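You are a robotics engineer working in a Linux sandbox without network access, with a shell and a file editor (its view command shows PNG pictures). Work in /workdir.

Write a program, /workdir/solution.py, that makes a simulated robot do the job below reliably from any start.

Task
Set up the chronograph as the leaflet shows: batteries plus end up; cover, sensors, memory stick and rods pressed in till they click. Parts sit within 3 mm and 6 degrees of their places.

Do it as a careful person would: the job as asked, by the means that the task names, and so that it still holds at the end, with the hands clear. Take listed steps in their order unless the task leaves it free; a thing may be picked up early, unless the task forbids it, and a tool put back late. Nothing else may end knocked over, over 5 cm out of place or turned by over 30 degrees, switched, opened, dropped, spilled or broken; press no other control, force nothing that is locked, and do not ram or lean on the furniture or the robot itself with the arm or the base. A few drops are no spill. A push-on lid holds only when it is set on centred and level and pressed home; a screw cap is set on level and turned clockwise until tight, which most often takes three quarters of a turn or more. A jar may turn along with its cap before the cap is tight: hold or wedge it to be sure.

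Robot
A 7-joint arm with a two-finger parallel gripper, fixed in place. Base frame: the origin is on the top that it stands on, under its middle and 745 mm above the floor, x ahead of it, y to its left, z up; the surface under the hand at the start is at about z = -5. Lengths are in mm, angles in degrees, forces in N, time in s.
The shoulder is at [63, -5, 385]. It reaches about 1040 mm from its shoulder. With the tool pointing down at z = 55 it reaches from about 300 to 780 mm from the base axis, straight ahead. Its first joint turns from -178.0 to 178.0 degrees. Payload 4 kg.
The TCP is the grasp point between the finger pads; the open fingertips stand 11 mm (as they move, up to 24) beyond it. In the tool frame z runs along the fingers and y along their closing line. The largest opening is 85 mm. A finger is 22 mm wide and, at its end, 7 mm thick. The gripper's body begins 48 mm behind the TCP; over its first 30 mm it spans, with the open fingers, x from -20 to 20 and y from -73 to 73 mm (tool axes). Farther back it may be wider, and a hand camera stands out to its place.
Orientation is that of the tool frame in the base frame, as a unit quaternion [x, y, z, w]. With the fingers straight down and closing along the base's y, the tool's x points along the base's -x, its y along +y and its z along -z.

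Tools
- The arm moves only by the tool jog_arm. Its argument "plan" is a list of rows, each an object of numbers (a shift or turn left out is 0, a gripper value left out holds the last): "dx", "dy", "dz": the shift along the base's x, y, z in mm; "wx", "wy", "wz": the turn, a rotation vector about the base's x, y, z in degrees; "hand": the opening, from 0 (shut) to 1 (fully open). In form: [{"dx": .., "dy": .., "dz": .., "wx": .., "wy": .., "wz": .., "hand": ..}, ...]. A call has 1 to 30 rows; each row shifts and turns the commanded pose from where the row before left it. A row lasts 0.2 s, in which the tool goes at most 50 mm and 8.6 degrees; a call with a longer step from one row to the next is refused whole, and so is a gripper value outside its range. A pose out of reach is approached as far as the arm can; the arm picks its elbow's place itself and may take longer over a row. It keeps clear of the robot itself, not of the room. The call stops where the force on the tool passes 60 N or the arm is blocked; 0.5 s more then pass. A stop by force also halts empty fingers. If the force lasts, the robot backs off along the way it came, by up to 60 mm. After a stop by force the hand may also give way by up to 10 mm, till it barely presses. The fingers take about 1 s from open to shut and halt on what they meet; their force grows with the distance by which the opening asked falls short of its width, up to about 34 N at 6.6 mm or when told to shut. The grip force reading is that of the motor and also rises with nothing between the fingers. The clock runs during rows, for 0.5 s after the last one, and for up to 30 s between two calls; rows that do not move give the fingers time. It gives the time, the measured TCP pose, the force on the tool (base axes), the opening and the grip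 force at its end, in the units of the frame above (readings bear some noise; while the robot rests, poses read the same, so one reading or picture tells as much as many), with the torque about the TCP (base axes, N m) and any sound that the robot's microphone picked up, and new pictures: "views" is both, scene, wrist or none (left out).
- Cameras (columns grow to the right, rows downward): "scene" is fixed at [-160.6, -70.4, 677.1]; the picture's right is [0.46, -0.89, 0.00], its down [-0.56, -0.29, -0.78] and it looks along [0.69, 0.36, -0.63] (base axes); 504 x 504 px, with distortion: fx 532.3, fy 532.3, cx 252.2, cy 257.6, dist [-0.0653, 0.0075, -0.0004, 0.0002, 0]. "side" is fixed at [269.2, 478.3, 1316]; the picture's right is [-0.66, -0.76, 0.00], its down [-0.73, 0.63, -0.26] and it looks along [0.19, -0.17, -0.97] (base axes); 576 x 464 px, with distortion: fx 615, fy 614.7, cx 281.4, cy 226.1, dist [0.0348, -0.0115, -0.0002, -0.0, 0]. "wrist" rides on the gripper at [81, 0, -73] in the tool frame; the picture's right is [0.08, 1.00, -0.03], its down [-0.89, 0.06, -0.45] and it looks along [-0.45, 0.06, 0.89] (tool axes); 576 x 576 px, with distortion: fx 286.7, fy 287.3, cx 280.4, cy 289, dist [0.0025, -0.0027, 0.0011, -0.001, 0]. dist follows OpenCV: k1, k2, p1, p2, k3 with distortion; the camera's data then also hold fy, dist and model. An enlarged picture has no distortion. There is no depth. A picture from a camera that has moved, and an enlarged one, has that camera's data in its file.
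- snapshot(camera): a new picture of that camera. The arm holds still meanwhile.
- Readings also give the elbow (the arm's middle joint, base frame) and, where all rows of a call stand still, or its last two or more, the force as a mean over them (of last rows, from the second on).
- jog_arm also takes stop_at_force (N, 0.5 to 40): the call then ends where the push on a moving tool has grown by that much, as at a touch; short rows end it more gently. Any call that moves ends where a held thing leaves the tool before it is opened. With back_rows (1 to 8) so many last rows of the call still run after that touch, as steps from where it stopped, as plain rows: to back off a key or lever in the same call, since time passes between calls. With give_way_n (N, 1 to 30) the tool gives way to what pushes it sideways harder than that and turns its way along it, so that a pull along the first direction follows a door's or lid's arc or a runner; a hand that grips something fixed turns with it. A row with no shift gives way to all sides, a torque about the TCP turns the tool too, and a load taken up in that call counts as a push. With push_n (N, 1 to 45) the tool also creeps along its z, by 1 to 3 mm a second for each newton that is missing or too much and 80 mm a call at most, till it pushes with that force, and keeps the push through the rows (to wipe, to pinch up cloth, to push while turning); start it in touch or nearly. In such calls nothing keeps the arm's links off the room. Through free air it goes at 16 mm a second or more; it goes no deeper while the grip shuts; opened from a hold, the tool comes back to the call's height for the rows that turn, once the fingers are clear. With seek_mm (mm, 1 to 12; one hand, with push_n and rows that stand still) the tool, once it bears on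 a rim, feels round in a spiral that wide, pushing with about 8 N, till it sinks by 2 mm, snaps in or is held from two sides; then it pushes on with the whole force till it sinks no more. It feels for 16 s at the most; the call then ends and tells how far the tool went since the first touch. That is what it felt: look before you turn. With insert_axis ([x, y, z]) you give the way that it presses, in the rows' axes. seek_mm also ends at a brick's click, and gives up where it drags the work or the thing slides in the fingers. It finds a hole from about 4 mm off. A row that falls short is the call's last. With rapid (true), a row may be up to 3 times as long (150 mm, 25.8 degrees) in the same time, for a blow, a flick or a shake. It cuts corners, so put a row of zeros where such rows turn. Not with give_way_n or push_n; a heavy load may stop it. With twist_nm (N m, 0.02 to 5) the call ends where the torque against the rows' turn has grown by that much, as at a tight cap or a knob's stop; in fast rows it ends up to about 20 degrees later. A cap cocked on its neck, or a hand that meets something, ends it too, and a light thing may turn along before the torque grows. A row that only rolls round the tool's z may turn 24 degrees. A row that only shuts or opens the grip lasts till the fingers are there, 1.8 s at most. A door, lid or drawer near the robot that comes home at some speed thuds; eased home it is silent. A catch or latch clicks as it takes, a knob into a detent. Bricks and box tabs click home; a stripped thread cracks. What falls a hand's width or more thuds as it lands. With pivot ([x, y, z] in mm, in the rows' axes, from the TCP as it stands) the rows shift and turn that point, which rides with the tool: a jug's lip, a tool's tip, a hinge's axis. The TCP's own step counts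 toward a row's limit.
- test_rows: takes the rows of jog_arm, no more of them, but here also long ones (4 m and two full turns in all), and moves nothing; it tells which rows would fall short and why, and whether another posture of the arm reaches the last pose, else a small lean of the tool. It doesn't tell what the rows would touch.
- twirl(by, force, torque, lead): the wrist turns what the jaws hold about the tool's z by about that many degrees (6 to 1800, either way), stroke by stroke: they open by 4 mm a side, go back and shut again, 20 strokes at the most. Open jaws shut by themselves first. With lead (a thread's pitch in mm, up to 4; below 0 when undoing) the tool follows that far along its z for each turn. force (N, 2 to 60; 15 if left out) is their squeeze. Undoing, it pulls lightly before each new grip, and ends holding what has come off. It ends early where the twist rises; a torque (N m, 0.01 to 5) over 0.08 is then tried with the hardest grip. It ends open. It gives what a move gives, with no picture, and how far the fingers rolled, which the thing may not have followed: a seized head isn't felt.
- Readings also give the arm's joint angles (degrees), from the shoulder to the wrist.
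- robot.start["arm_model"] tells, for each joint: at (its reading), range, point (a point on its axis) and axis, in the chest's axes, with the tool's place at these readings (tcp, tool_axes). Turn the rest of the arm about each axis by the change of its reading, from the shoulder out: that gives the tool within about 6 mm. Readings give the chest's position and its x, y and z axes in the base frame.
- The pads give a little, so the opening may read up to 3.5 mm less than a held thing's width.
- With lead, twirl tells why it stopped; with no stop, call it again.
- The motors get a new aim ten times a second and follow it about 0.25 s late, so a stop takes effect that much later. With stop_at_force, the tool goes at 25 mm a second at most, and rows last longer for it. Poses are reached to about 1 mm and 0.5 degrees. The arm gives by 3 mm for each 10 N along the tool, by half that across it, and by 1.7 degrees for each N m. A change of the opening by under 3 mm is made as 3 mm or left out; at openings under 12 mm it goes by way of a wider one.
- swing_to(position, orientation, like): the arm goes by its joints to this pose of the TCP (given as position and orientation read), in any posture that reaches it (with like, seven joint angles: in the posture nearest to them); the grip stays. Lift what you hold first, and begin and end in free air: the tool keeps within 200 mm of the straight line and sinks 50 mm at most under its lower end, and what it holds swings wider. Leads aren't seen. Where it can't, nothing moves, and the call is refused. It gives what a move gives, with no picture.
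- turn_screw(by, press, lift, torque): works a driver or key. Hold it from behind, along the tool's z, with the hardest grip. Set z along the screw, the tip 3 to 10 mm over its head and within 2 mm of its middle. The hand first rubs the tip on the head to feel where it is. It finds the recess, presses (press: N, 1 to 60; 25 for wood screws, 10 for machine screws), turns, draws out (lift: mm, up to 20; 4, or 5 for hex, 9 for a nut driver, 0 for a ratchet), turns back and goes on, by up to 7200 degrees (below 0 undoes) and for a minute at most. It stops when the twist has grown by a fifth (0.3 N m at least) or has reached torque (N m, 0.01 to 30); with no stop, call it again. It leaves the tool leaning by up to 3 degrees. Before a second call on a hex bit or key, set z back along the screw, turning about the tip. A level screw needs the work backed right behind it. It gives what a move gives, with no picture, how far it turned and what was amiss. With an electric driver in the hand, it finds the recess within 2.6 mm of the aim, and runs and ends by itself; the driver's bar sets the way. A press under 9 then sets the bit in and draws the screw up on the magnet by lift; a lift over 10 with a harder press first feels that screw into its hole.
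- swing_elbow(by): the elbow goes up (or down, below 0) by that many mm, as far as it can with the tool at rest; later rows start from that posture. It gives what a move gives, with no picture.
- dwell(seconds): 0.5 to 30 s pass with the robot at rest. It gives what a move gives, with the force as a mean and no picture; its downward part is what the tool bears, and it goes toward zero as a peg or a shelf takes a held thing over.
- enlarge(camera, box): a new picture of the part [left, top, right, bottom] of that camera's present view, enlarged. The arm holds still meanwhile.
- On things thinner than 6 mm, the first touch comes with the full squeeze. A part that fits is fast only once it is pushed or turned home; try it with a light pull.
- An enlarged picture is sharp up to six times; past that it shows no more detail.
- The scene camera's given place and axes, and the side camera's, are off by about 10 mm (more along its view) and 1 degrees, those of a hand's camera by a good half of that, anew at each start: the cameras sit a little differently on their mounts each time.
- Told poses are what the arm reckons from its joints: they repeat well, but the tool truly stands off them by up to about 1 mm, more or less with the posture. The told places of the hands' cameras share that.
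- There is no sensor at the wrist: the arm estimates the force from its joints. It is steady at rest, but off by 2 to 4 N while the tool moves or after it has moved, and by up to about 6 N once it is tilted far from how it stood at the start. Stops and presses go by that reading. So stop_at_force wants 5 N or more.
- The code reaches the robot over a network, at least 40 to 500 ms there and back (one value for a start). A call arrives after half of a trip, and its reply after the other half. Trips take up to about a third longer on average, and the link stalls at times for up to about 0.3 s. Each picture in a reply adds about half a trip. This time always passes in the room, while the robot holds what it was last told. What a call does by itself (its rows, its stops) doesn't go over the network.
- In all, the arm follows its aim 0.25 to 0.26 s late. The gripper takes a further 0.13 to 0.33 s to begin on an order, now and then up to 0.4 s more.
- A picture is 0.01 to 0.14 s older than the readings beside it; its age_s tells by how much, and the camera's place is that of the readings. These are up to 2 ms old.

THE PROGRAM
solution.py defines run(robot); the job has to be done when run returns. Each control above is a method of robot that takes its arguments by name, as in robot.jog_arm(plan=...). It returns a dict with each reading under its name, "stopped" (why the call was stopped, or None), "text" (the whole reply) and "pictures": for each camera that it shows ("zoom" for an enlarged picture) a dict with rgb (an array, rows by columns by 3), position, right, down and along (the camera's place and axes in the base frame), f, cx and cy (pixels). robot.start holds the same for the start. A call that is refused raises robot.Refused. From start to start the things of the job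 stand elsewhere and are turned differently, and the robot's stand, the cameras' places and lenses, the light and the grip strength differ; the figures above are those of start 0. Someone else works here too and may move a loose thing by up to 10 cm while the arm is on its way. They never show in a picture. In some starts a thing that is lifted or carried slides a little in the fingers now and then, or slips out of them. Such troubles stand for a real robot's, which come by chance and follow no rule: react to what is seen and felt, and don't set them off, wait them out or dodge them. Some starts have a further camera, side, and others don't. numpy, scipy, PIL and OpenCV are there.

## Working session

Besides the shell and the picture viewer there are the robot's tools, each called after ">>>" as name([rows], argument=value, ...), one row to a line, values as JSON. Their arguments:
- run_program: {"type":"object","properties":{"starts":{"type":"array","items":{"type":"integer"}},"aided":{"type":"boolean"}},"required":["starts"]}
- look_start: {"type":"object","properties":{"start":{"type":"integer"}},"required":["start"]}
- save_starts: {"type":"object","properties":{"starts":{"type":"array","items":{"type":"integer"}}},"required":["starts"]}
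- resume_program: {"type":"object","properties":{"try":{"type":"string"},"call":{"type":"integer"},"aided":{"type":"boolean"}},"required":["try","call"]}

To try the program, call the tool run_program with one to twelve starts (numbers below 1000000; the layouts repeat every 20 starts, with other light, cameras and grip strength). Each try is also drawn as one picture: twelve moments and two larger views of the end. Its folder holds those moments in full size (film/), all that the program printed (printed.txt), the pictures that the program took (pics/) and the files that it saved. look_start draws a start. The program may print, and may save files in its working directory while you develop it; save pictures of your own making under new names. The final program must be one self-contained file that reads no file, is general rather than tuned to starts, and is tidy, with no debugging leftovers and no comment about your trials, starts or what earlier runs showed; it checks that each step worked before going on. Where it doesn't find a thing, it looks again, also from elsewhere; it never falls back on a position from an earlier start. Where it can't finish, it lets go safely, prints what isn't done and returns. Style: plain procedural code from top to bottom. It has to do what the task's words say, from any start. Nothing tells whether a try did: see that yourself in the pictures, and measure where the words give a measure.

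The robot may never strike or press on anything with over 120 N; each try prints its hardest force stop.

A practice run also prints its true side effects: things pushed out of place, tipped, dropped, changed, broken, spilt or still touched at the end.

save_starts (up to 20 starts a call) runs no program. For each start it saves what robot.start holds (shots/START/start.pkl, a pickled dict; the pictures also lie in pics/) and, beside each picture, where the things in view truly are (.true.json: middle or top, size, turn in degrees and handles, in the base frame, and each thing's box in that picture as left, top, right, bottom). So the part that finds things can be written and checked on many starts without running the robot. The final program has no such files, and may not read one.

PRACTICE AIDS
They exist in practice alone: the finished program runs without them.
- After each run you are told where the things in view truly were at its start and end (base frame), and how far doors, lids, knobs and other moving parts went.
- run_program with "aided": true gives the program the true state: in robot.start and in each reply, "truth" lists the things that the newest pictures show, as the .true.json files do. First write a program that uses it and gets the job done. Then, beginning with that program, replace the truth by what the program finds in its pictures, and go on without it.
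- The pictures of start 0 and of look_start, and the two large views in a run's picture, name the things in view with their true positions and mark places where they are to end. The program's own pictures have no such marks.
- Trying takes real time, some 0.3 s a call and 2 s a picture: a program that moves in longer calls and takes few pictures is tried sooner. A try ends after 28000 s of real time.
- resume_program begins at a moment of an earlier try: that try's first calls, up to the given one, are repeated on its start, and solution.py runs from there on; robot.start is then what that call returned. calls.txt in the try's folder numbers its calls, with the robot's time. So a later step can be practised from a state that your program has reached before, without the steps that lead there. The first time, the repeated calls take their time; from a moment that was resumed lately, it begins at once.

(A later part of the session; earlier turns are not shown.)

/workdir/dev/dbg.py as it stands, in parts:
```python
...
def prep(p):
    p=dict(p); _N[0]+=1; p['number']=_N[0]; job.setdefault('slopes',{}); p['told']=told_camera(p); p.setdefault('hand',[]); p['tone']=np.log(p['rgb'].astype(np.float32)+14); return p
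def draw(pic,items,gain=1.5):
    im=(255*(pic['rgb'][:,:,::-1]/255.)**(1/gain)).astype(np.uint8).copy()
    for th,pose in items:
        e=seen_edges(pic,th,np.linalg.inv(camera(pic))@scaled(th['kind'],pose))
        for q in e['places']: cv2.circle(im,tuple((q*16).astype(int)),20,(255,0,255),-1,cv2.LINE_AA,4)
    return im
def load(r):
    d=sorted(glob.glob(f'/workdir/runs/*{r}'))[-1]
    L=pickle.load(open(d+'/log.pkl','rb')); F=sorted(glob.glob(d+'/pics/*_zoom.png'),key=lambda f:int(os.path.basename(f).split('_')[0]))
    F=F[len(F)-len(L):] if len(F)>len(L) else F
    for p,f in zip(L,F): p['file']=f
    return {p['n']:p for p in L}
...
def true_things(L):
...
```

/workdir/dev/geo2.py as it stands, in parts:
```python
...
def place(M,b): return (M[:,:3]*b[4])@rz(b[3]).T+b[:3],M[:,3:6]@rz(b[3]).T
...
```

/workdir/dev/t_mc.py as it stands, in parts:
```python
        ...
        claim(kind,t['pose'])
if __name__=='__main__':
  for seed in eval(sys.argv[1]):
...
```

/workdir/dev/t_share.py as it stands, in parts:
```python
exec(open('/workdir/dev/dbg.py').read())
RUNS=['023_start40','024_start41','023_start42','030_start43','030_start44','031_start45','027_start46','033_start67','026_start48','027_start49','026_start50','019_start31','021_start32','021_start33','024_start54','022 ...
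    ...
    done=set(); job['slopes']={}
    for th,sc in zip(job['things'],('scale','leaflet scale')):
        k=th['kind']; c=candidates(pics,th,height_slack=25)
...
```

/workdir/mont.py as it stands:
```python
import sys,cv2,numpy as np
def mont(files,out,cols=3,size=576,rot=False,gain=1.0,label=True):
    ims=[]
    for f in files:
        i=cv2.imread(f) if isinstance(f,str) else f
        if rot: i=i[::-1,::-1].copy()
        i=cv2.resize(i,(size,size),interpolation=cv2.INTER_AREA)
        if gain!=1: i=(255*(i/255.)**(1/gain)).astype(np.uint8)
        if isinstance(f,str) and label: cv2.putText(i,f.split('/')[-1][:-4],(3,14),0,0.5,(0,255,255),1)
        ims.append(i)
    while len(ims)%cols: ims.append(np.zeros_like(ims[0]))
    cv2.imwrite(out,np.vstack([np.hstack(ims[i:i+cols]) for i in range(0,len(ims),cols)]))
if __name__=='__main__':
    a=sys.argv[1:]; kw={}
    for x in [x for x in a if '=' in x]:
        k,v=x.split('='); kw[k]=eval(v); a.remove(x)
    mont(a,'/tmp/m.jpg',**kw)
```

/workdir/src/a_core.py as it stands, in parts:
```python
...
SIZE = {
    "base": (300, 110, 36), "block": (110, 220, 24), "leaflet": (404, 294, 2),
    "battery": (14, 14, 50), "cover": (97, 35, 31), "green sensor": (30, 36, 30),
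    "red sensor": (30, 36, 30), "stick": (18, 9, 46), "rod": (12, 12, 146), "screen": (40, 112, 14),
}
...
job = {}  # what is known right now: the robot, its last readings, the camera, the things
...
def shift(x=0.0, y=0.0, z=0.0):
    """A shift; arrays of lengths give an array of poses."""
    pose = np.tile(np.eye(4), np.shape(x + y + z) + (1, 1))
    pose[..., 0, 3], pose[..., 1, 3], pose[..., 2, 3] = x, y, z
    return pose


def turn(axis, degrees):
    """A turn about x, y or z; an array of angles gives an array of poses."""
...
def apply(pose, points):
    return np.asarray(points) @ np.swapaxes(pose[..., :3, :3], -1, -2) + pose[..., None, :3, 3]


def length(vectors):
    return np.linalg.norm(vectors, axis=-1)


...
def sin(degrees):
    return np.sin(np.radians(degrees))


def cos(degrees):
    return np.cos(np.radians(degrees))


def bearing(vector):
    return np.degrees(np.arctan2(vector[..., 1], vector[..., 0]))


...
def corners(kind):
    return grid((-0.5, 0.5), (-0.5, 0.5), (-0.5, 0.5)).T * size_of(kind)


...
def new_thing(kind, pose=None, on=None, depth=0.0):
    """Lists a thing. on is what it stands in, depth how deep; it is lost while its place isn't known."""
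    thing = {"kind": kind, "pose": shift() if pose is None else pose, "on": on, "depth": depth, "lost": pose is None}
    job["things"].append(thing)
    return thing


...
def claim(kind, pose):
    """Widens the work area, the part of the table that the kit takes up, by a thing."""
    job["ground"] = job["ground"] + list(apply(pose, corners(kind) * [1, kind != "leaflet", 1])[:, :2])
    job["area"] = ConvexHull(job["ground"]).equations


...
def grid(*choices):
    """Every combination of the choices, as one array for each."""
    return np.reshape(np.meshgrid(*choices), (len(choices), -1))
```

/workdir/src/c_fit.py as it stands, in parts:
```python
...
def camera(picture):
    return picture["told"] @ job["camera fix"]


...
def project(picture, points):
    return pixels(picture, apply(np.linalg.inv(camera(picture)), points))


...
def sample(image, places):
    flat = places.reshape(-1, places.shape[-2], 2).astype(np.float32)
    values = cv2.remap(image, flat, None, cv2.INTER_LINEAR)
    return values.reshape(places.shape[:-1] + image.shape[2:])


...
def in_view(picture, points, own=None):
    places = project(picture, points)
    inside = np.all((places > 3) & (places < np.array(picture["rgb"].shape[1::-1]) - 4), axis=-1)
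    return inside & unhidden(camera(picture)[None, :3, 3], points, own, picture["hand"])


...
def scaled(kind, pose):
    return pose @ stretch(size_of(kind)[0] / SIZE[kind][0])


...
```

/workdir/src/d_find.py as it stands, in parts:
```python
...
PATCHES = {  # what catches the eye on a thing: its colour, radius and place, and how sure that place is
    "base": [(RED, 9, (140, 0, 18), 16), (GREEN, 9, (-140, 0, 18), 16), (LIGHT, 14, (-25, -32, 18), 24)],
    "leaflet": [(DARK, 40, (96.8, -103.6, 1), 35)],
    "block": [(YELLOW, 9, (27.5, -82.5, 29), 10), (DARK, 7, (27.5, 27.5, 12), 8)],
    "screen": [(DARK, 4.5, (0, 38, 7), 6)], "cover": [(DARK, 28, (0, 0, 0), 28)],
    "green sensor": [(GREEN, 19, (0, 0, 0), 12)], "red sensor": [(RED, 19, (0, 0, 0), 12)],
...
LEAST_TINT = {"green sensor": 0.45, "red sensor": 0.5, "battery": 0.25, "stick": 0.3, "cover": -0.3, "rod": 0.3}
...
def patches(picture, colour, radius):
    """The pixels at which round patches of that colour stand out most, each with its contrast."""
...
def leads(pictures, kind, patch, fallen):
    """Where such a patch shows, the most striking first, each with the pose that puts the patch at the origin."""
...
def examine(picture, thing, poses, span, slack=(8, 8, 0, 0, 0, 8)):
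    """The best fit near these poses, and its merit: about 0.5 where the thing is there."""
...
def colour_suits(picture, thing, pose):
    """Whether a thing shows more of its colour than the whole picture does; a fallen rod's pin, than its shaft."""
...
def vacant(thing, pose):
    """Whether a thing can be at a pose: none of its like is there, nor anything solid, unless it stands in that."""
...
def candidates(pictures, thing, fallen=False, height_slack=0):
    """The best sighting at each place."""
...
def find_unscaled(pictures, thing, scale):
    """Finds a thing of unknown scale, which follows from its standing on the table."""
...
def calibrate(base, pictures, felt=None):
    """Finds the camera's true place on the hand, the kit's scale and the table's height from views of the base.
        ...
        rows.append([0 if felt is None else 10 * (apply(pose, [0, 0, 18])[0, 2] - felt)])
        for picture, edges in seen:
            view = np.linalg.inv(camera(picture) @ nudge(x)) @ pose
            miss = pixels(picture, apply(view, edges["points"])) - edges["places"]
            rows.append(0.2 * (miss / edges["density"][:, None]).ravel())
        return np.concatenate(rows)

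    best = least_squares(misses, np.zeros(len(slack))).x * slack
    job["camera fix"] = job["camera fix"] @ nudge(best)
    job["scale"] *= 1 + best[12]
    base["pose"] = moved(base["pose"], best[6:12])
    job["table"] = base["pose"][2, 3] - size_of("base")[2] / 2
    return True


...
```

>>> run_program(starts=[70,71,72,73,74,75,76,77,78,79,87])

```text
start 70: the program ran to its end; ended at 1220 s after 488 calls; force stops 0; side effects: none; picture: runs/034_start70/film.png
truly, at the start (base frame, mm): chronograph base middle [338.0, 216.0, 14.0], turned -6.0 degrees; battery middle [935.0, 215.0, 19.0], turned 151.0 degrees; battery middle [510.0, 199.0, 19.0], turned 108.0 degrees; battery middle [570.0, 324.0, 19.0], turned -12.0 degrees; light screen middle [606.0, 212.0, 1.0], turned -14.0 degrees; light screen middle [553.0, 78.0, 1.0], turned -13.0 degrees; green sensor middle [767.0, 298.0, 9.0], turned -20.0 degrees; red sensor middle [723.0, -87.0, 9.0], turned 5.0 degrees; battery cover middle [365.0, 76.0, 9.0], turned -10.0 degrees; memory stick middle [765.0, 22.0, 29.0], turned 166.0 degrees; screen rod middle [711.0, 36.0, 71.0], turned 139.0 degrees; screen rod middle [724.0, 90.0, 71.0], turned 84.0 degrees; screen rod middle [738.0, 143.0, 71.0], turned -14.0 degrees; screen rod middle [751.0, 196.0, 71.0], turned 31.0 degrees; chronograph leaflet middle [557.0, 479.0, 123.0], turned -11.0 degrees
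truly, at the end (base frame, mm): chronograph base middle [338.0, 216.0, 14.0], turned -6.0 degrees; battery middle [310.0, 241.0, 31.0], turned -81.0 degrees; light screen middle [224.0, 228.0, 143.0], turned -6.0 degrees; light screen middle [453.0, 203.0, 143.0], turned -6.0 degrees; green sensor middle [223.0, 228.0, 32.0], turned 174.0 degrees; red sensor middle [453.0, 204.0, 32.0], turned -6.0 degrees; battery cover middle [340.0, 238.0, 45.0], turned -6.0 degrees; memory stick middle [390.0, 180.0, 41.0], turned -6.0 degrees; screen rod middle [457.0, 242.0, 79.0], turned 162.0 degrees; screen rod middle [449.0, 166.0, 79.0], turned 62.0 degrees; screen rod middle [227.0, 266.0, 79.0], turned -2.0 degrees; screen rod middle [219.0, 190.0, 79.0], turned 175.0 degrees; chronograph leaflet middle [557.0, 479.0, 123.0], turned -11.0 degrees; red paddle middle [142.0, 225.0, -1.0], turned -10.0 degrees; reducer ring middle [140.0, 340.0, 3.0], turned -100.0 degrees; yellow paddle middle [77.0, 194.0, -1.0], turned 2.0 degrees
truly, parts that move: blind slat turns from -2 (shut) to 82 (open) degrees: 0 at the start, 0 to 0 on the way, 0 at the end
The chronograph is set up.

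start 71: the program ran to its end; ended at 1175 s after 499 calls; force stops 0; side effects: none; picture: runs/034_start71/film.png
truly, at the start (base frame, mm): chronograph base middle [302.0, 131.0, 16.0], turned -76.0 degrees; battery middle [450.0, -220.0, 21.0], turned 7.0 degrees; battery middle [501.0, -254.0, 21.0], turned 77.0 degrees; battery middle [317.0, -403.0, 21.0], turned 53.0 degrees; light screen middle [259.0, -122.0, 2.0], turned 176.0 degrees; light screen middle [382.0, -122.0, 2.0], turned 131.0 degrees; green sensor middle [373.0, -377.0, 10.0], turned -1.0 degrees; red sensor middle [218.0, -408.0, 10.0], turned -79.0 degrees; battery cover middle [188.0, 57.0, 11.0], turned -92.0 degrees; memory stick middle [219.0, -317.0, 32.0], turned -89.0 degrees; screen rod middle [212.0, -258.0, 76.0], turned -4.0 degrees; screen rod middle [270.0, -251.0, 76.0], turned -108.0 degrees; screen rod middle [328.0, -244.0, 76.0], turned 26.0 degrees; screen rod middle [386.0, -237.0, 76.0], turned -50.0 degrees; chronograph parts block middle [302.0, -277.0, 7.0], turned -83.0 degrees
truly, at the end (base frame, mm): chronograph base middle [302.0, 131.0, 16.0], turned -76.0 degrees; battery middle [324.0, 137.0, 34.0], turned 36.0 degrees; light screen middle [330.0, 12.0, 153.0], turned -77.0 degrees; light screen middle [272.0, 250.0, 153.0], turned 104.0 degrees; green sensor middle [273.0, 250.0, 35.0], turned 104.0 degrees; red sensor middle [331.0, 12.0, 35.0], turned -76.0 degrees; battery cover middle [325.0, 136.0, 49.0], turned 104.0 degrees; memory stick middle [285.0, 66.0, 44.0], turned 104.0 degrees; screen rod middle [292.0, 2.0, 85.0], turned 4.0 degrees; screen rod middle [234.0, 240.0, 85.0], turned -26.0 degrees; screen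 rod middle [370.0, 21.0, 85.0], turned 49.0 degrees; screen rod middle [312.0, 259.0, 85.0], turned 32.0 degrees; chronograph leaflet middle [528.0, 51.0, 123.0], turned -79.0 degrees; reducer ring middle [251.0, 352.0, 3.0], turned -167.0 degrees; chronograph parts block middle [302.0, -277.0, 7.0], turned -83.0 degrees; red paddle middle [105.0, 313.0, -1.0], turned -76.0 degrees
truly, parts that move: blind slat turns from -2 (shut) to 82 (open) degrees: 0 at the start, 0 to 0 on the way, 0 at the end
The chronograph is set up.

start 72: the simulator could not run this start; take another

start 73: the program ran to its end; ended at 1125 s after 480 calls; force stops 0; side effects: none; picture: runs/034_start73/film.png
truly, at the start (base frame, mm): chronograph base middle [121.0, 307.0, 16.0], turned 16.0 degrees; battery middle [476.0, 471.0, 21.0], turned -149.0 degrees; battery middle [642.0, 477.0, 21.0], turned 17.0 degrees; battery middle [697.0, 178.0, 21.0], turned 96.0 degrees; light screen middle [343.0, 287.0, 3.0], turned 4.0 degrees; light screen middle [304.0, 414.0, 3.0], turned -175.0 degrees; green sensor middle [542.0, 548.0, 11.0], turned 174.0 degrees; red sensor middle [672.0, 248.0, 11.0], turned 44.0 degrees; battery cover middle [216.0, 435.0, 11.0], turned -152.0 degrees; memory stick middle [475.0, 229.0, 30.0], turned -174.0 degrees; screen rod middle [422.0, 223.0, 71.0], turned -31.0 degrees; screen rod middle [416.0, 276.0, 71.0], turned 74.0 degrees; screen rod middle [411.0, 329.0, 71.0], turned 124.0 degrees; screen rod middle [406.0, 382.0, 71.0], turned -100.0 degrees; chronograph parts block middle [441.0, 305.0, 8.0], turned 6.0 degrees; chronograph leaflet middle [254.0, 607.0, 125.0], turned 11.0 degrees
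truly, at the end (base frame, mm): chronograph base middle [121.0, 307.0, 16.0], turned 16.0 degrees; battery middle [143.0, 336.0, 32.0], turned -178.0 degrees; battery middle [88.0, 319.0, 32.0], turned 63.0 degrees; battery middle [115.0, 328.0, 32.0], turned 98.0 degrees; light screen middle [14.0, 276.0, 140.0], turned 17.0 degrees; light screen middle [227.0, 339.0, 140.0], turned -164.0 degrees; green sensor middle [15.0, 276.0, 33.0], turned 17.0 degrees; red sensor middle [227.0, 339.0, 33.0], turned 16.0 degrees; battery cover middle [115.0, 328.0, 46.0], turned -164.0 degrees; memory stick middle [180.0, 295.0, 42.0], turned -164.0 degrees; screen rod middle [238.0, 304.0, 79.0], turned -21.0 degrees; screen rod middle [217.0, 374.0, 79.0], turned 99.0 degrees; screen rod middle [4.0, 311.0, 79.0], turned -166.0 degrees; screen rod middle [25.0, 241.0, 79.0], turned -60.0 degrees; chronograph leaflet middle [254.0, 607.0, 125.0], turned 11.0 degrees; reducer ring middle [-85.0, 337.0, 6.0], turned -106.0 degrees
truly, parts that move: blind slat turns from -2 (shut) to 82 (open) degrees: 0 at the start, 0 to 0 on the way, 0 at the end
The chronograph is set up.

start 74: the program ran to its end; ended at 1114 s after 470 calls; force stops 0; side effects: none; picture: runs/034_start74/film.png
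truly, at the start (base frame, mm): chronograph base middle [321.0, 184.0, 20.0], turned -15.0 degrees; battery middle [609.0, 250.0, 25.0], turned -94.0 degrees; battery middle [769.0, 247.0, 25.0], turned -169.0 degrees; battery middle [776.0, -101.0, 25.0], turned 31.0 degrees; light screen middle [521.0, 180.0, 7.0], turned -10.0 degrees; light screen middle [608.0, 126.0, 7.0], turned 7.0 degrees; green sensor middle [683.0, -87.0, 15.0], turned -62.0 degrees; red sensor middle [835.0, 109.0, 15.0], turned -17.0 degrees; battery cover middle [462.0, 286.0, 15.0], turned 2.0 degrees; memory stick middle [745.0, -3.0, 35.0], turned -9.0 degrees; screen rod middle [689.0, 7.0, 78.0], turned 175.0 degrees; screen rod middle [699.0, 63.0, 78.0], turned 117.0 degrees; screen rod middle [709.0, 118.0, 78.0], turned -82.0 degrees; screen rod middle [719.0, 174.0, 78.0], turned -43.0 degrees; chronograph leaflet middle [558.0, 427.0, 131.0], turned -13.0 degrees; chronograph parts block middle [732.0, 85.0, 12.0], turned -10.0 degrees
truly, at the end (base frame, mm): chronograph base middle [321.0, 184.0, 20.0], turned -15.0 degrees; battery middle [357.0, 198.0, 38.0], turned -138.0 degrees; battery middle [298.0, 213.0, 38.0], turned -140.0 degrees; battery middle [327.0, 206.0, 38.0], turned 31.0 degrees; light screen middle [436.0, 153.0, 152.0], turned -15.0 degrees; light screen middle [207.0, 213.0, 152.0], turned -15.0 degrees; green sensor middle [207.0, 214.0, 39.0], turned -14.0 degrees; red sensor middle [436.0, 154.0, 39.0], turned 166.0 degrees; battery cover middle [327.0, 206.0, 52.0], turned -15.0 degrees; memory stick middle [369.0, 140.0, 49.0], turned -15.0 degrees; screen rod middle [446.0, 192.0, 87.0], turned -159.0 degrees; screen rod middle [426.0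, 116.0, 87.0], turned 83.0 degrees; screen rod middle [217.0, 251.0, 87.0], turned -71.0 degrees; screen rod middle [197.0, 176.0, 87.0], turned -78.0 degrees; chronograph leaflet middle [558.0, 427.0, 131.0], turned -13.0 degrees; reducer ring middle [165.0, 328.0, 9.0], turned -119.0 degrees
truly, parts that move: blind slat turns from -2 (shut) to 82 (open) degrees: 0 at the start, 0 to 0 on the way, 0 at the end
The chronograph is set up.

start 75: the program ran to its end; ended at 1610 s after 603 calls; force stops 0; side effects: none; picture: runs/034_start75/film.png
truly, at the start (base frame, mm): chronograph base middle [290.0, 135.0, 16.0], turned -87.0 degrees; battery middle [200.0, -368.0, 21.0], turned -30.0 degrees; battery middle [162.0, 31.0, 21.0], turned 120.0 degrees; battery middle [219.0, -399.0, 21.0], turned 131.0 degrees; light screen middle [468.0, -248.0, 2.0], turned -167.0 degrees; light screen middle [336.0, -118.0, 2.0], turned 16.0 degrees; green sensor middle [421.0, -368.0, 10.0], turned 134.0 degrees; red sensor middle [186.0, -39.0, 10.0], turned -45.0 degrees; battery cover middle [403.0, -12.0, 11.0], turned -120.0 degrees; memory stick middle [199.0, -313.0, 32.0], turned 98.0 degrees; screen rod middle [191.0, -255.0, 76.0], turned -105.0 degrees; screen rod middle [248.0, -247.0, 76.0], turned 17.0 degrees; screen rod middle [306.0, -239.0, 76.0], turned 140.0 degrees; screen rod middle [364.0, -230.0, 76.0], turned -73.0 degrees; chronograph parts block middle [281.0, -272.0, 7.0], turned -82.0 degrees
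truly, at the end (base frame, mm): chronograph base middle [290.0, 135.0, 16.0], turned -87.0 degrees; battery middle [314.0, 136.0, 34.0], turned 124.0 degrees; battery middle [316.0, 104.0, 34.0], turned 93.0 degrees; battery middle [312.0, 168.0, 34.0], turned -60.0 degrees; light screen middle [284.0, 257.0, 152.0], turned -86.0 degrees; light screen middle [298.0, 14.0, 152.0], turned 93.0 degrees; green sensor middle [283.0, 256.0, 35.0], turned -87.0 degrees; red sensor middle [298.0, 13.0, 35.0], turned -87.0 degrees; battery cover middle [314.0, 136.0, 49.0], turned -87.0 degrees; memory stick middle [262.0, 75.0, 44.0], turned -85.0 degrees; screen rod middle [257.0, 11.0, 85.0], turned 10.0 degrees; screen rod middle [338.0, 16.0, 85.0], turned 42.0 degrees; screen rod middle [243.0, 254.0, 85.0], turned -148.0 degrees; screen rod middle [323.0, 259.0, 85.0], turned 12.0 degrees; reducer ring middle [340.0, 347.0, 4.0], turned -176.0 degrees; chronograph leaflet middle [580.0, -1.0, 118.0], turned -83.0 degrees
truly, parts that move: blind slat turns from -2 (shut) to 82 (open) degrees: 0 at the start, 0 to 0 on the way, 0 at the end
The chronograph is set up.

start 76: the program ran to its end; ended at 1206 s after 479 calls; force stops 0; side effects: none; picture: runs/034_start76/film.png
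truly, at the start (base frame, mm): chronograph base middle [327.0, 288.0, 14.0], turned -1.0 degrees; battery middle [746.0, 389.0, 19.0], turned 154.0 degrees; battery middle [504.0, 261.0, 19.0], turned 119.0 degrees; battery middle [766.0, 84.0, 19.0], turned -166.0 degrees; light screen middle [531.0, 369.0, 0.0], turned 176.0 degrees; light screen middle [590.0, 222.0, 0.0], turned -15.0 degrees; green sensor middle [816.0, 151.0, 8.0], turned -144.0 degrees; red sensor middle [850.0, 368.0, 8.0], turned -98.0 degrees; battery cover middle [398.0, 410.0, 9.0], turned 134.0 degrees; memory stick middle [736.0, 165.0, 29.0], turned -178.0 degrees; screen rod middle [678.0, 164.0, 72.0], turned -140.0 degrees; screen rod middle [676.0, 221.0, 72.0], turned -68.0 degrees; screen rod middle [674.0, 278.0, 72.0], turned 47.0 degrees; screen rod middle [673.0, 334.0, 72.0], turned 83.0 degrees; chronograph leaflet middle [502.0, 573.0, 125.0], turned 0.0 degrees; reducer ring middle [147.0, 386.0, 2.0], turned -115.0 degrees
truly, at the end (base frame, mm): chronograph base middle [328.0, 289.0, 14.0], turned -1.0 degrees; battery middle [297.0, 312.0, 31.0], turned 99.0 degrees; battery middle [360.0, 310.0, 31.0], turned 87.0 degrees; battery middle [329.0, 311.0, 31.0], turned -167.0 degrees; light screen middle [210.0, 292.0, 147.0], turned 179.0 degrees; light screen middle [448.0, 286.0, 147.0], turned -2.0 degrees; green sensor middle [209.0, 291.0, 32.0], turned -1.0 degrees; red sensor middle [447.0, 286.0, 32.0], turned 179.0 degrees; battery cover middle [329.0, 311.0, 46.0], turned 179.0 degrees; memory stick middle [385.0, 256.0, 41.0], turned 179.0 degrees; screen rod middle [448.0, 325.0, 81.0], turned -113.0 degrees; screen rod middle [446.0, 246.0, 81.0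], turned -101.0 degrees; screen rod middle [210.0, 331.0, 81.0], turned 45.0 degrees; screen rod middle [208.0, 252.0, 81.0], turned 80.0 degrees; reducer ring middle [147.0, 386.0, 2.0], turned -115.0 degrees; chronograph leaflet middle [502.0, 573.0, 125.0], turned 0.0 degrees
truly, parts that move: blind slat turns from -2 (shut) to 82 (open) degrees: 0 at the start, 0 to 0 on the way, 0 at the end
The chronograph is set up.

start 77: the program ran to its end; ended at 1309 s after 477 calls; force stops 0; side effects: none; picture: runs/034_start77/film.png
truly, at the start (base frame, mm): chronograph base middle [197.0, 290.0, 10.0], turned -3.0 degrees; battery middle [734.0, 362.0, 15.0], turned 14.0 degrees; battery middle [510.0, 411.0, 15.0], turned -168.0 degrees; battery middle [751.0, 279.0, 15.0], turned -99.0 degrees; light screen middle [418.0, 347.0, -3.0], turned -6.0 degrees; light screen middle [309.0, 399.0, -3.0], turned -119.0 degrees; green sensor middle [638.0, 386.0, 5.0], turned -158.0 degrees; red sensor middle [773.0, 241.0, 5.0], turned 48.0 degrees; battery cover middle [295.0, 180.0, 5.0], turned 19.0 degrees; memory stick middle [637.0, 133.0, 24.0], turned -142.0 degrees; screen rod middle [594.0, 100.0, 66.0], turned -174.0 degrees; screen rod middle [561.0, 143.0, 66.0], turned 61.0 degrees; screen rod middle [528.0, 185.0, 66.0], turned 33.0 degrees; screen rod middle [495.0, 228.0, 66.0], turned 172.0 degrees; blind slat middle [871.0, -172.0, 380.0], turned to 0.0 degrees (shut -2.0, open 82.0); chronograph parts block middle [566.0, 180.0, 2.0], turned 38.0 degrees
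truly, at the end (base frame, mm): chronograph base middle [197.0, 290.0, 10.0], turned -3.0 degrees; battery middle [169.0, 313.0, 27.0], turned 146.0 degrees; battery middle [227.0, 309.0, 27.0], turned 144.0 degrees; battery middle [198.0, 311.0, 27.0], turned 123.0 degrees; light screen middle [85.0, 296.0, 136.0], turned -3.0 degrees; light screen middle [310.0, 285.0, 136.0], turned -3.0 degrees; green sensor middle [85.0, 296.0, 28.0], turned 177.0 degrees; red sensor middle [310.0, 284.0, 28.0], turned 177.0 degrees; battery cover middle [198.0, 311.0, 41.0], turned -3.0 degrees; memory stick middle [250.0, 258.0, 36.0], turned 177.0 degrees; screen rod middle [83.0, 258.0, 73.0], turned -79.0 degrees; screen rod middle [87.0, 333.0, 73.0], turned -160.0 degrees; screen rod middle [308.0, 247.0, 73.0], turned 83.0 degrees; screen rod middle [312.0, 321.0, 73.0], turned -153.0 degrees; chronograph leaflet middle [386.0, 571.0, 113.0], turned 0.0 degrees; reducer ring middle [3.0, 384.0, 0.0], turned -50.0 degrees
truly, parts that move: blind slat turns from -2 (shut) to 82 (open) degrees: 0 at the start, 0 to 0 on the way, 0 at the end
The chronograph is set up.

start 78: the simulator could not run this start; take another

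start 79: the program ran to its end; ended at 1122 s after 448 calls; force stops 0; side effects: none; picture: runs/034_start79/film.png
truly, at the start (base frame, mm): chronograph base middle [360.0, 186.0, 18.0], turned 164.0 degrees; battery middle [761.0, 21.0, 22.0], turned -25.0 degrees; battery middle [836.0, 130.0, 22.0], turned 10.0 degrees; battery middle [536.0, 299.0, 22.0], turned -5.0 degrees; light screen middle [788.0, 246.0, 5.0], turned 173.0 degrees; light screen middle [460.0, -6.0, 5.0], turned -130.0 degrees; green sensor middle [592.0, 45.0, 13.0], turned 90.0 degrees; red sensor middle [772.0, -91.0, 13.0], turned -159.0 degrees; battery cover middle [268.0, 32.0, 13.0], turned -11.0 degrees; memory stick middle [708.0, 7.0, 31.0], turned 166.0 degrees; screen rod middle [658.0, 20.0, 70.0], turned -158.0 degrees; screen rod middle [670.0, 70.0, 70.0], turned 69.0 degrees; screen rod middle [683.0, 119.0, 70.0], turned -79.0 degrees; screen rod middle [695.0, 169.0, 70.0], turned -170.0 degrees; chronograph parts block middle [702.0, 88.0, 10.0], turned -14.0 degrees
truly, at the end (base frame, mm): chronograph base middle [360.0, 187.0, 18.0], turned 164.0 degrees; battery middle [355.0, 167.0, 33.0], turned -42.0 degrees; battery middle [328.0, 175.0, 33.0], turned 144.0 degrees; battery middle [382.0, 160.0, 33.0], turned -35.0 degrees; light screen middle [257.0, 217.0, 138.0], turned -16.0 degrees; light screen middle [463.0, 158.0, 138.0], turned -16.0 degrees; green sensor middle [463.0, 157.0, 34.0], turned -16.0 degrees; red sensor middle [257.0, 217.0, 34.0], turned -16.0 degrees; battery cover middle [354.0, 167.0, 47.0], turned -16.0 degrees; memory stick middle [318.0, 228.0, 43.0], turned 164.0 degrees; screen rod middle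 [473.0, 191.0, 78.0], turned -130.0 degrees; screen rod middle [453.0, 123.0, 78.0], turned 37.0 degrees; screen rod middle [267.0, 251.0, 78.0], turned -82.0 degrees; screen rod middle [247.0, 183.0, 78.0], turned -172.0 degrees; chronograph leaflet middle [542.0, 420.0, 125.0], turned -17.0 degrees; reducer ring middle [138.0, 266.0, 7.0], turned -157.0 degrees
truly, parts that move: blind slat turns from -2 (shut) to 82 (open) degrees: 0 at the start, 0 to 0 on the way, 0 at the end
The chronograph is set up.

start 87: the program ran to its end; ended at 1169 s after 484 calls; force stops 0; side effects: none; picture: runs/034_start87/film.png
truly, at the start (base frame, mm): chronograph base middle [324.0, 285.0, 19.0], turned -171.0 degrees; battery middle [503.0, 324.0, 24.0], turned 109.0 degrees; battery middle [803.0, 310.0, 24.0], turned -29.0 degrees; battery middle [745.0, 51.0, 24.0], turned -67.0 degrees; light screen middle [540.0, 247.0, 6.0], turned 6.0 degrees; light screen middle [796.0, -50.0, 6.0], turned -41.0 degrees; green sensor middle [711.0, 283.0, 14.0], turned 84.0 degrees; red sensor middle [616.0, 360.0, 14.0], turned -73.0 degrees; battery cover middle [343.0, 78.0, 14.0], turned -2.0 degrees; memory stick middle [672.0, 39.0, 34.0], turned 179.0 degrees; screen rod middle [616.0, 40.0, 76.0], turned -179.0 degrees; screen rod middle [616.0, 95.0, 76.0], turned 39.0 degrees; screen rod middle [617.0, 150.0, 76.0], turned 164.0 degrees; screen rod middle [617.0, 205.0, 76.0], turned 24.0 degrees; chronograph leaflet middle [419.0, 508.0, 131.0], turned -3.0 degrees; reducer ring middle [115.0, 282.0, 7.0], turned -75.0 degrees
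truly, at the end (base frame, mm): chronograph base middle [324.0, 285.0, 19.0], turned -171.0 degrees; battery middle [356.0, 268.0, 36.0], turned 88.0 degrees; battery middle [298.0, 259.0, 36.0], turned 86.0 degrees; battery middle [327.0, 263.0, 36.0], turned -59.0 degrees; light screen middle [437.0, 302.0, 148.0], turned 9.0 degrees; light screen middle [210.0, 268.0, 148.0], turned 9.0 degrees; green sensor middle [437.0, 302.0, 37.0], turned -171.0 degrees; red sensor middle [210.0, 267.0, 37.0], turned 9.0 degrees; battery cover middle [327.0, 263.0, 50.0], turned 8.0 degrees; memory stick middle [265.0, 306.0, 46.0], turned -171.0 degrees; screen rod middle [431.0, 340.0, 84.0], turned -139.0 degrees; screen rod middle [443.0, 265.0, 84.0], turned 33.0 degrees; screen rod middle [204.0, 305.0, 84.0], turned 173.0 degrees; screen rod middle [216.0, 230.0, 84.0], turned 34.0 degrees; chronograph leaflet middle [419.0, 508.0, 131.0], turned -3.0 degrees; reducer ring middle [115.0, 282.0, 7.0], turned -75.0 degrees
truly, parts that move: blind slat turns from -2 (shut) to 82 (open) degrees: 0 at the start, 0 to 0 on the way, 0 at the end
The chronograph is set up.
```

```bash
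cd /workdir; python3 - <<'E'
import glob
for d in sorted(glob.glob('runs/034_*')):
    try: c=[l.split() for l in open(d+'/calls.txt')]
    except Exception as e: print(d,e); continue
    s=''.join({'enlarge':'P','jog_arm':'.','swing_to':'S'}.get(x[3],'?') for x in c if len(x)>3)
    import re
    print(d[-7:],len(s),[(m.start()+1,len(m.group())) for m in re.finditer(r'(?:S+P){2,}',s)])
E
cat runs/034_start72/printed.txt; ls runs/034_start72
```

```text
start70 488 [(26, 29), (63, 9)]
start71 499 [(26, 35), (197, 6)]
runs/034_start72 [Errno 2] No such file or directory: 'runs/034_start72/calls.txt'
start73 480 [(26, 33)]
start74 470 [(27, 28), (152, 8)]
start75 603 [(26, 14), (56, 6), (78, 8), (108, 32), (266, 12)]
start76 479 [(26, 41), (83, 7)]
start77 477 [(27, 29), (63, 8)]
runs/034_start78 [Errno 2] No such file or directory: 'runs/034_start78/calls.txt'
start79 448 [(26, 30), (155, 14)]
start87 484 [(26, 29), (150, 14)]
pics
printed.txt
solution.py
```

View /workdir/runs/034_start75/film.png

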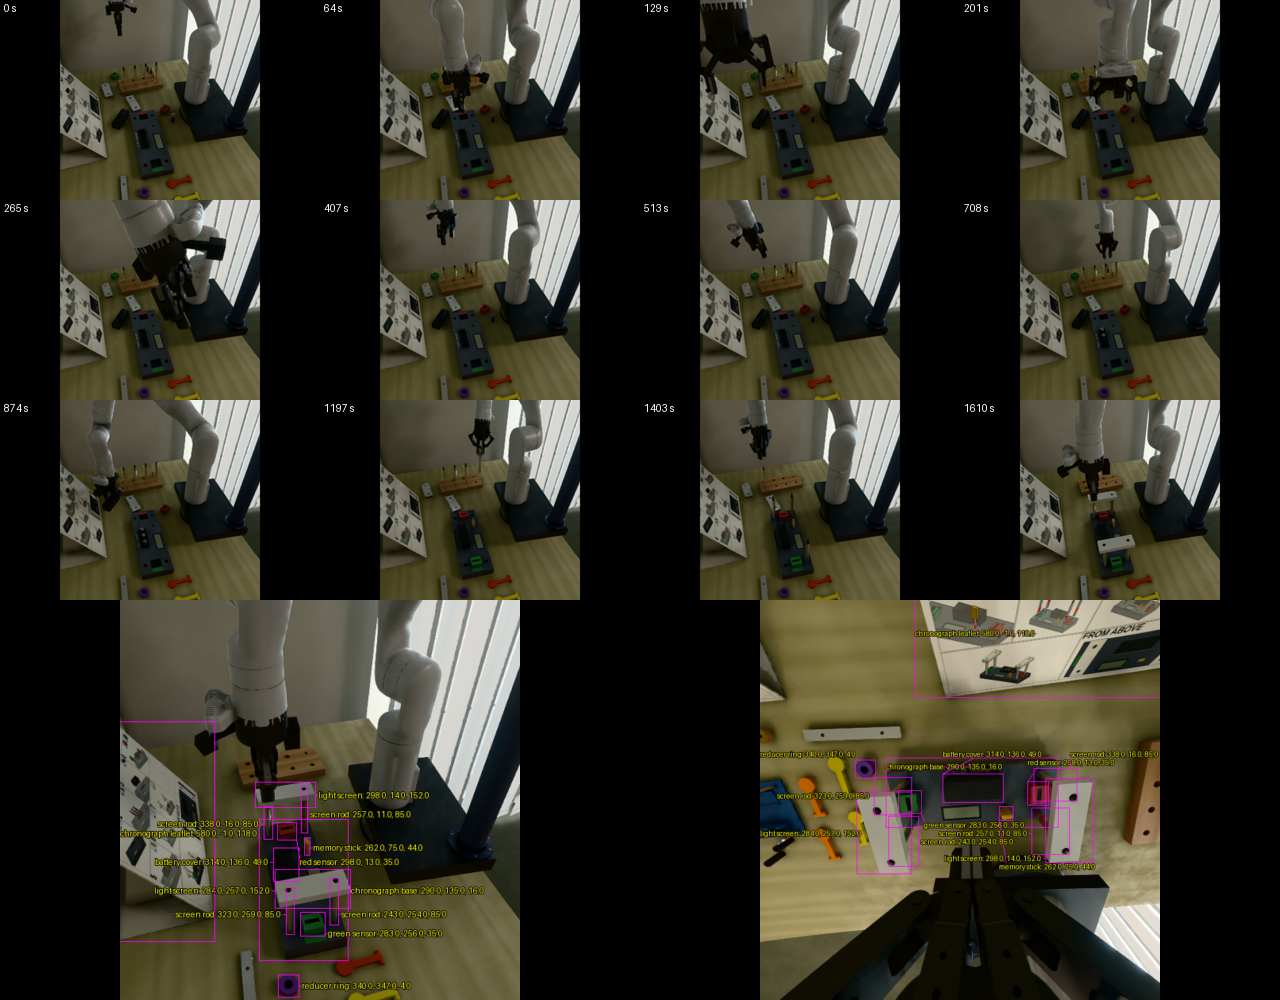

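```bash
cd /workdir && python3 - <<'E'
c=[l.split() for l in open('runs/034_start75/calls.txt')]
s=''.join({'enlarge':'P','jog_arm':'.','swing_to':'S'}.get(x[3],'?') for x in c if len(x)>3)
for i in range(0,300,50): print(i+1,s[i:i+50])
import cv2,glob,os,numpy as np,json
d='runs/034_start75/'
en=[int(x[0]) for x in c if len(x)>3 and x[3]=='enlarge']
F=dict(zip(en,sorted(glob.glob(d+'pics/*_zoom.png'),key=lambda f:int(os.path.basename(f).split('_')[0]))))
sel=[n for n in en if 19<=n<=21]+[n for n in en if 36<n<140 and s[n-2]=='S']
print(sel); ims=[]
for n in sel[:24]:
    im=cv2.resize(cv2.imread(F[n]),(240,240)); cv2.putText(im,str(n),(5,20),0,.6,(0,255,255),2); ims.append(im)
while len(ims)%6: ims.append(0*ims[0])
cv2.imwrite('/tmp/m.jpg',np.vstack([np.hstack(ims[i:i+6]) for i in range(0,len(ims),6)]))
E
```

```text
1 .SPPPSPPPSPPPSPPPSPPPSPPPSPSPSPSPSPSPSPPPPPSPPPPPS
51 PPPPPSPSPSPPPPPSPPPPPSPPPPPSPSPSPSPPPSPPPSPPPSPPPS
101 PPPSPPPSPSSPSSPSPSPSPSPSPSPSPSSPSPSPSSPPPPPSPPPPPS
151 PPPPPSP.SS.....SP......PSSPPP.......S.....P.SSP...
201 ...PSSSPPP.......S.....P.SSSP......PSSSPPP.......S
251 .....P.SP......SPSPSPSPSPSP.SP......PSPPP.......S.
[19, 20, 21, 37, 39, 45, 51, 57, 59, 61, 67, 73, 79, 81, 83, 85, 89, 93, 97, 101, 105, 109, 112, 115, 117, 119, 121, 123, 125, 127, 129, 132, 134, 136, 139]
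```

View /tmp/m.jpg

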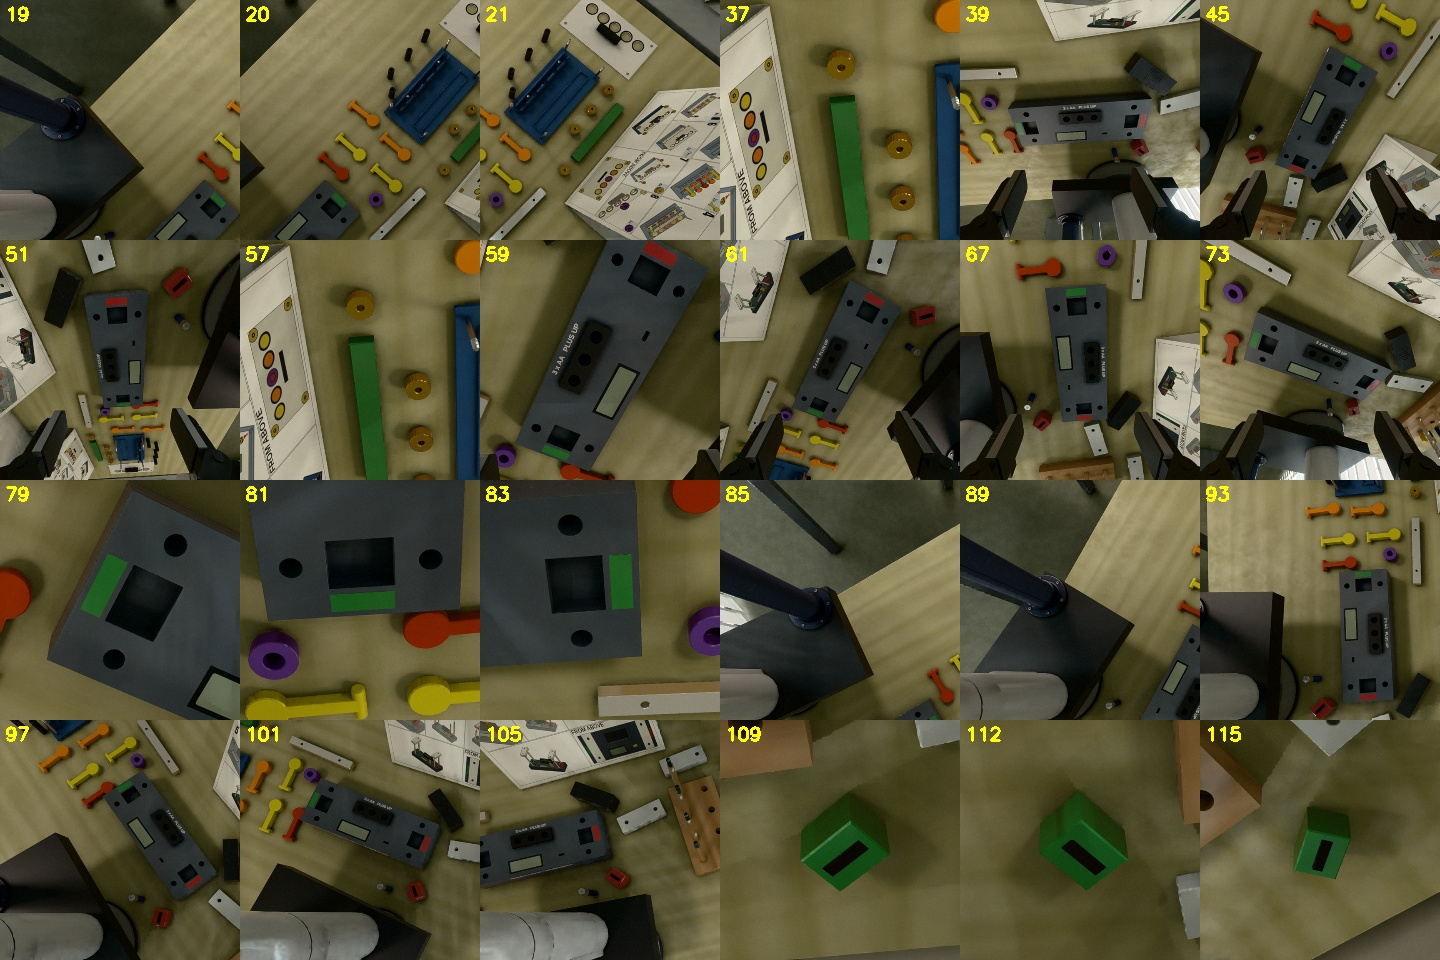

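```bash
cd /workdir && cat > dev/t_clean.py <<'E'
# replays stock-taking on the pictures of a clean run
exec(open('/workdir/dev/dbg.py').read())
import json
def clean(run):
    d=glob.glob('/workdir/runs/*'+run)[-1]+'/'
    en=[int(c[0]) for c in map(str.split,open(d+'calls.txt')) if len(c)>3 and c[3]=='enlarge']
    F=dict(zip(en,sorted(glob.glob(d+'pics/*_zoom.png'),key=lambda f:int(os.path.basename(f).split('_')[0]))))
    def pic(n):
        p=json.load(open(F[n][:-3]+'json')); p['rgb']=cv2.imread(F[n])[:,:,::-1].copy(); p.setdefault('f',p.get('fx')); p['n']=n; return prep(p)
    job.update({"camera fix": np.eye(4),"scale": 1.0, "leaflet scale": 1.0, "table": -5.0, "things": [], "ground": [np.zeros(2)],"area": np.zeros((1, 3)), "held": None,"slopes": {}})
    pics=[pic(n) for n in en[:18]]
    base,leaflet=new_thing('base'),new_thing('leaflet'); job['base']=base
    find_unscaled(pics,base,'scale'); find_unscaled(pics,leaflet,'leaflet scale'); calibrate(base,pics+[pic(n) for n in en[18:23]])
    for t in (base,leaflet): claim(t['kind'],t['pose'])
    return pics,pic
if __name__=='__main__':
    pics,pic=clean(sys.argv[1]); kind=sys.argv[2]; at=np.array(eval(sys.argv[3]),float); th=new_thing(kind); DBG['v']=1
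    print(job['scale'],job['table'],job['base']['pose'][:3,3]); candidates(pics,th); ims=[]
    for p in pics:
        if in_view(p,at[None])[0]:
            u=project(p,at)[0]; P=patches(p,*PATCHES[kind][0][:2]); print(p['n'],u,[(i,round(float(c),2)) for i,(c,px) in enumerate(P) if length(px-u)<20])
            m,pose=examine(p,th,shift(*at)@turn('z',np.arange(0,360,14.4)),12); print('   ',round(m,2),pose[:3,3],colour_suits(p,th,pose),vacant(th,pose))
            ims.append(cv2.resize(draw(p,[(th,pose)]),(450,450)))
    print([(p['n'],pt.round().astype(int).tolist()) for p,pt,_ in leads(pics,kind,PATCHES[kind][0],False)])
    cv2.imwrite('/tmp/m.jpg',np.hstack(ims[:3]))
E
python3 dev/t_clean.py 034_start75 'green sensor' '[421,-368,10]'
```

```text
1.0589202811941774 -5.135617881841052 [289.94 135.27  13.92]
candidates green sensor 18 [(np.float64(0.17), [404, 582, 11]), (np.float64(0.14), [391, 718, 11]), (np.float64(0.1), [404, 626, 11]), (np.float64(0.1), [397, 651, 11])]
4 [407.36 225.28] [(0, 0.56)]
    0.5 [ 421.34 -367.62   10.  ] False True
5 [120.   225.21] [(0, 0.56)]
    0.47 [ 421.21 -367.55   10.  ] False True
8 [444.16 477.55] [(0, 0.46)]
    0.49 [ 420.97 -367.8    10.  ] False True
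9 [156.7  477.84] [(0, 0.46)]
    0.53 [ 420.92 -367.9    10.  ] False True
[(5, [425, -365, 11]), (8, [423, -366, 11]), (21, [401, 572, 11]), (16, [405, 569, 11]), (21, [388, 722, 11]), (11, [352, 397, 11]), (20, [351, 403, 11]), (7, [230, 382, 11]), (20, [227, 393, 11]), (7, [177, 374, 11]), (21, [396, 631, 11]), (17, [397, 627, 11]), (24, [167, 387, 11]), (7, [300, 387, 11]), (11, [300, 390, 11])]
```

View /tmp/m.jpg

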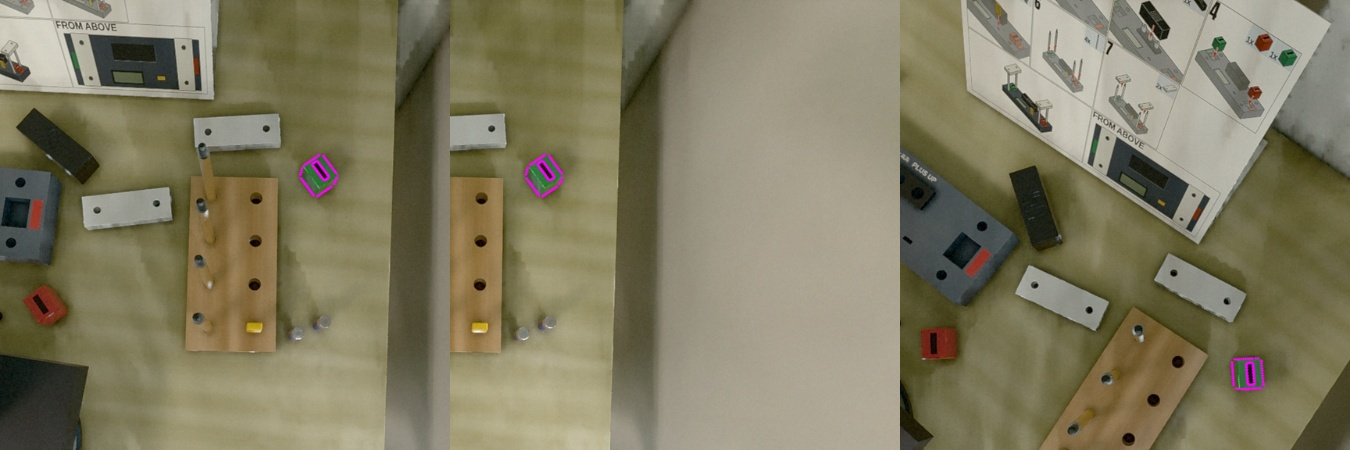

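```bash
cd /workdir && cat > dev/t_tint.py <<'E'
exec(open('/workdir/dev/t_clean.py').read().split("if __name__")[0])
RUNS=['023_start40','024_start41','023_start42','030_start43','030_start44','031_start45','027_start46','033_start67','026_start48','027_start49','026_start50','019_start31','021_start32','021_start33','024_start54','022_start35','027_start56','026_start57','023_start58','023_start59','017_start21','017_start23','017_start24','017_start25','019_start26','019_start27','019_start28','019_start29','019_start30','022_start34','022_start36','022_start37','026_start47']
def tints(pic,th,pose):
    kind=th['kind']; (colour,_,place,_),pose=PATCHES[kind][0],scaled(kind,pose)
    facing=bearing(apply(np.linalg.inv(pose),camera(pic)[:3,3])[0]); r=min(SIZE[kind])/2; out=[]
    for angs,q in (((0,),50),((-50,0,50),50),((-50,0,50),70),((-70,-35,0,35,70),75)):
        a,z=grid(facing+np.array(angs),place[2]+np.arange(-14,7,4)); P=apply(pose,np.c_[r*cos(a),r*sin(a),z]); P=P[in_view(pic,P,th)]
        out.append(np.percentile(sample(pic['tone'],project(pic,P))@colour,q)-np.median(pic['tone'][::8,::8]@colour) if len(P) else np.nan)
    return np.round(out,2)
R={}
def do(r,pics,T):
    for t in T:
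        k=t['kind']
        if k not in ('green sensor','red sensor','battery','cover'): continue
        th={'kind':k,'pose':t['pose'],'on':None}; rows=[]
        for p in pics:
            if in_view(p,apply(t['pose'],corners(k))).all():
                m,pose=examine(p,th,[t['pose']],8)
                if m>0.2: rows.append(tints(p,th,pose))
        if rows: R.setdefault(k,[]).append((r,np.max(rows,0),np.min(rows,0)))
for r in RUNS:
    L=load(r); T=true_things({n:p for n,p in L.items() if n<27})
    pics=[use(p) for n,p in L.items() if n<27 and p['tag'].startswith('survey')]
    use([p for p in L.values() if p['tag'].startswith('look_at')][0]); job['slopes']={}; job['things']=job['things'][:2]
    do(r,pics,T)
pics,_=clean('034_start75'); do('75',pics,[{'kind':'green sensor','pose':shift(421,-368,10)@turn('z',134)}]+[{'kind':'battery','pose':shift(*p,21)} for p in ((200,-368),(219,-399),(162,31))])
for k,v in R.items():
    print(k,len(v),LEAST_TINT[k],[x[1] for x in v if x[0]=='75'])
    for j in range(4): print('  variant',j,'best-view lowest',np.sort([x[1][j] for x in v])[:6],'worst-view lowest',np.sort([x[2][j] for x in v])[:6])
E
python3 dev/t_tint.py
```

```text
battery 98 0.25 [array([0.21, 0.18, 0.34, 0.28]), array([0.49, 0.45, 0.56, 0.51]), array([1.38, 1.07, 1.17, 1.36])]
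  variant 0 best-view lowest [0.06 0.1  0.13 0.14 0.21 0.25] worst-view lowest [-0.5  -0.43 -0.37 -0.28 -0.27 -0.21]
  variant 1 best-view lowest [0.1  0.1  0.11 0.18 0.2  0.25] worst-view lowest [-0.5  -0.4  -0.32 -0.29 -0.27 -0.21]
  variant 2 best-view lowest [0.13 0.23 0.24 0.33 0.34 0.36] worst-view lowest [-0.45 -0.27 -0.27 -0.24 -0.22 -0.17]
  variant 3 best-view lowest [0.17 0.23 0.28 0.29 0.38 0.4 ] worst-view lowest [-0.4  -0.26 -0.23 -0.19 -0.18 -0.16]
green sensor 32 0.45 [array([0.39, 0.56, 0.75, 0.74])]
  variant 0 best-view lowest [0.39 0.58 0.63 0.65 0.67 0.68] worst-view lowest [0.29 0.34 0.44 0.44 0.54 0.56]
  variant 1 best-view lowest [0.56 0.58 0.59 0.61 0.61 0.62] worst-view lowest [0.39 0.46 0.5  0.53 0.53 0.54]
  variant 2 best-view lowest [0.63 0.65 0.65 0.69 0.7  0.74] worst-view lowest [0.42 0.55 0.56 0.57 0.58 0.63]
  variant 3 best-view lowest [0.65 0.66 0.66 0.74 0.74 0.75] worst-view lowest [0.54 0.58 0.58 0.6  0.64 0.66]
red sensor 33 0.5 []
  variant 0 best-view lowest [0.6  0.65 0.77 0.77 0.8  0.81] worst-view lowest [0.57 0.6  0.65 0.7  0.74 0.75]
  variant 1 best-view lowest [0.65 0.75 0.78 0.81 0.81 0.82] worst-view lowest [0.65 0.7  0.72 0.73 0.73 0.74]
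  variant 2 best-view lowest [0.77 0.83 0.86 0.86 0.87 0.87] worst-view lowest [0.72 0.74 0.76 0.81 0.82 0.82]
  variant 3 best-view lowest [0.8  0.88 0.88 0.88 0.89 0.9 ] worst-view lowest [0.75 0.76 0.77 0.82 0.83 0.86]
cover 33 -0.3 []
  variant 0 best-view lowest [0.9  1.16 1.27 1.29 1.3  1.37] worst-view lowest [0.79 0.84 0.88 0.9  0.92 0.96]
  variant 1 best-view lowest [1.23 1.27 1.28 1.3  1.32 1.36] worst-view lowest [0.81 0.85 0.94 0.96 1.02 1.03]
  variant 2 best-view lowest [1.3  1.36 1.38 1.39 1.45 1.45] worst-view lowest [0.83 0.88 0.97 1.05 1.05 1.08]
  variant 3 best-view lowest [1.36 1.37 1.4  1.41 1.46 1.51] worst-view lowest [0.82 0.9  0.97 1.06 1.07 1.1 ]
```

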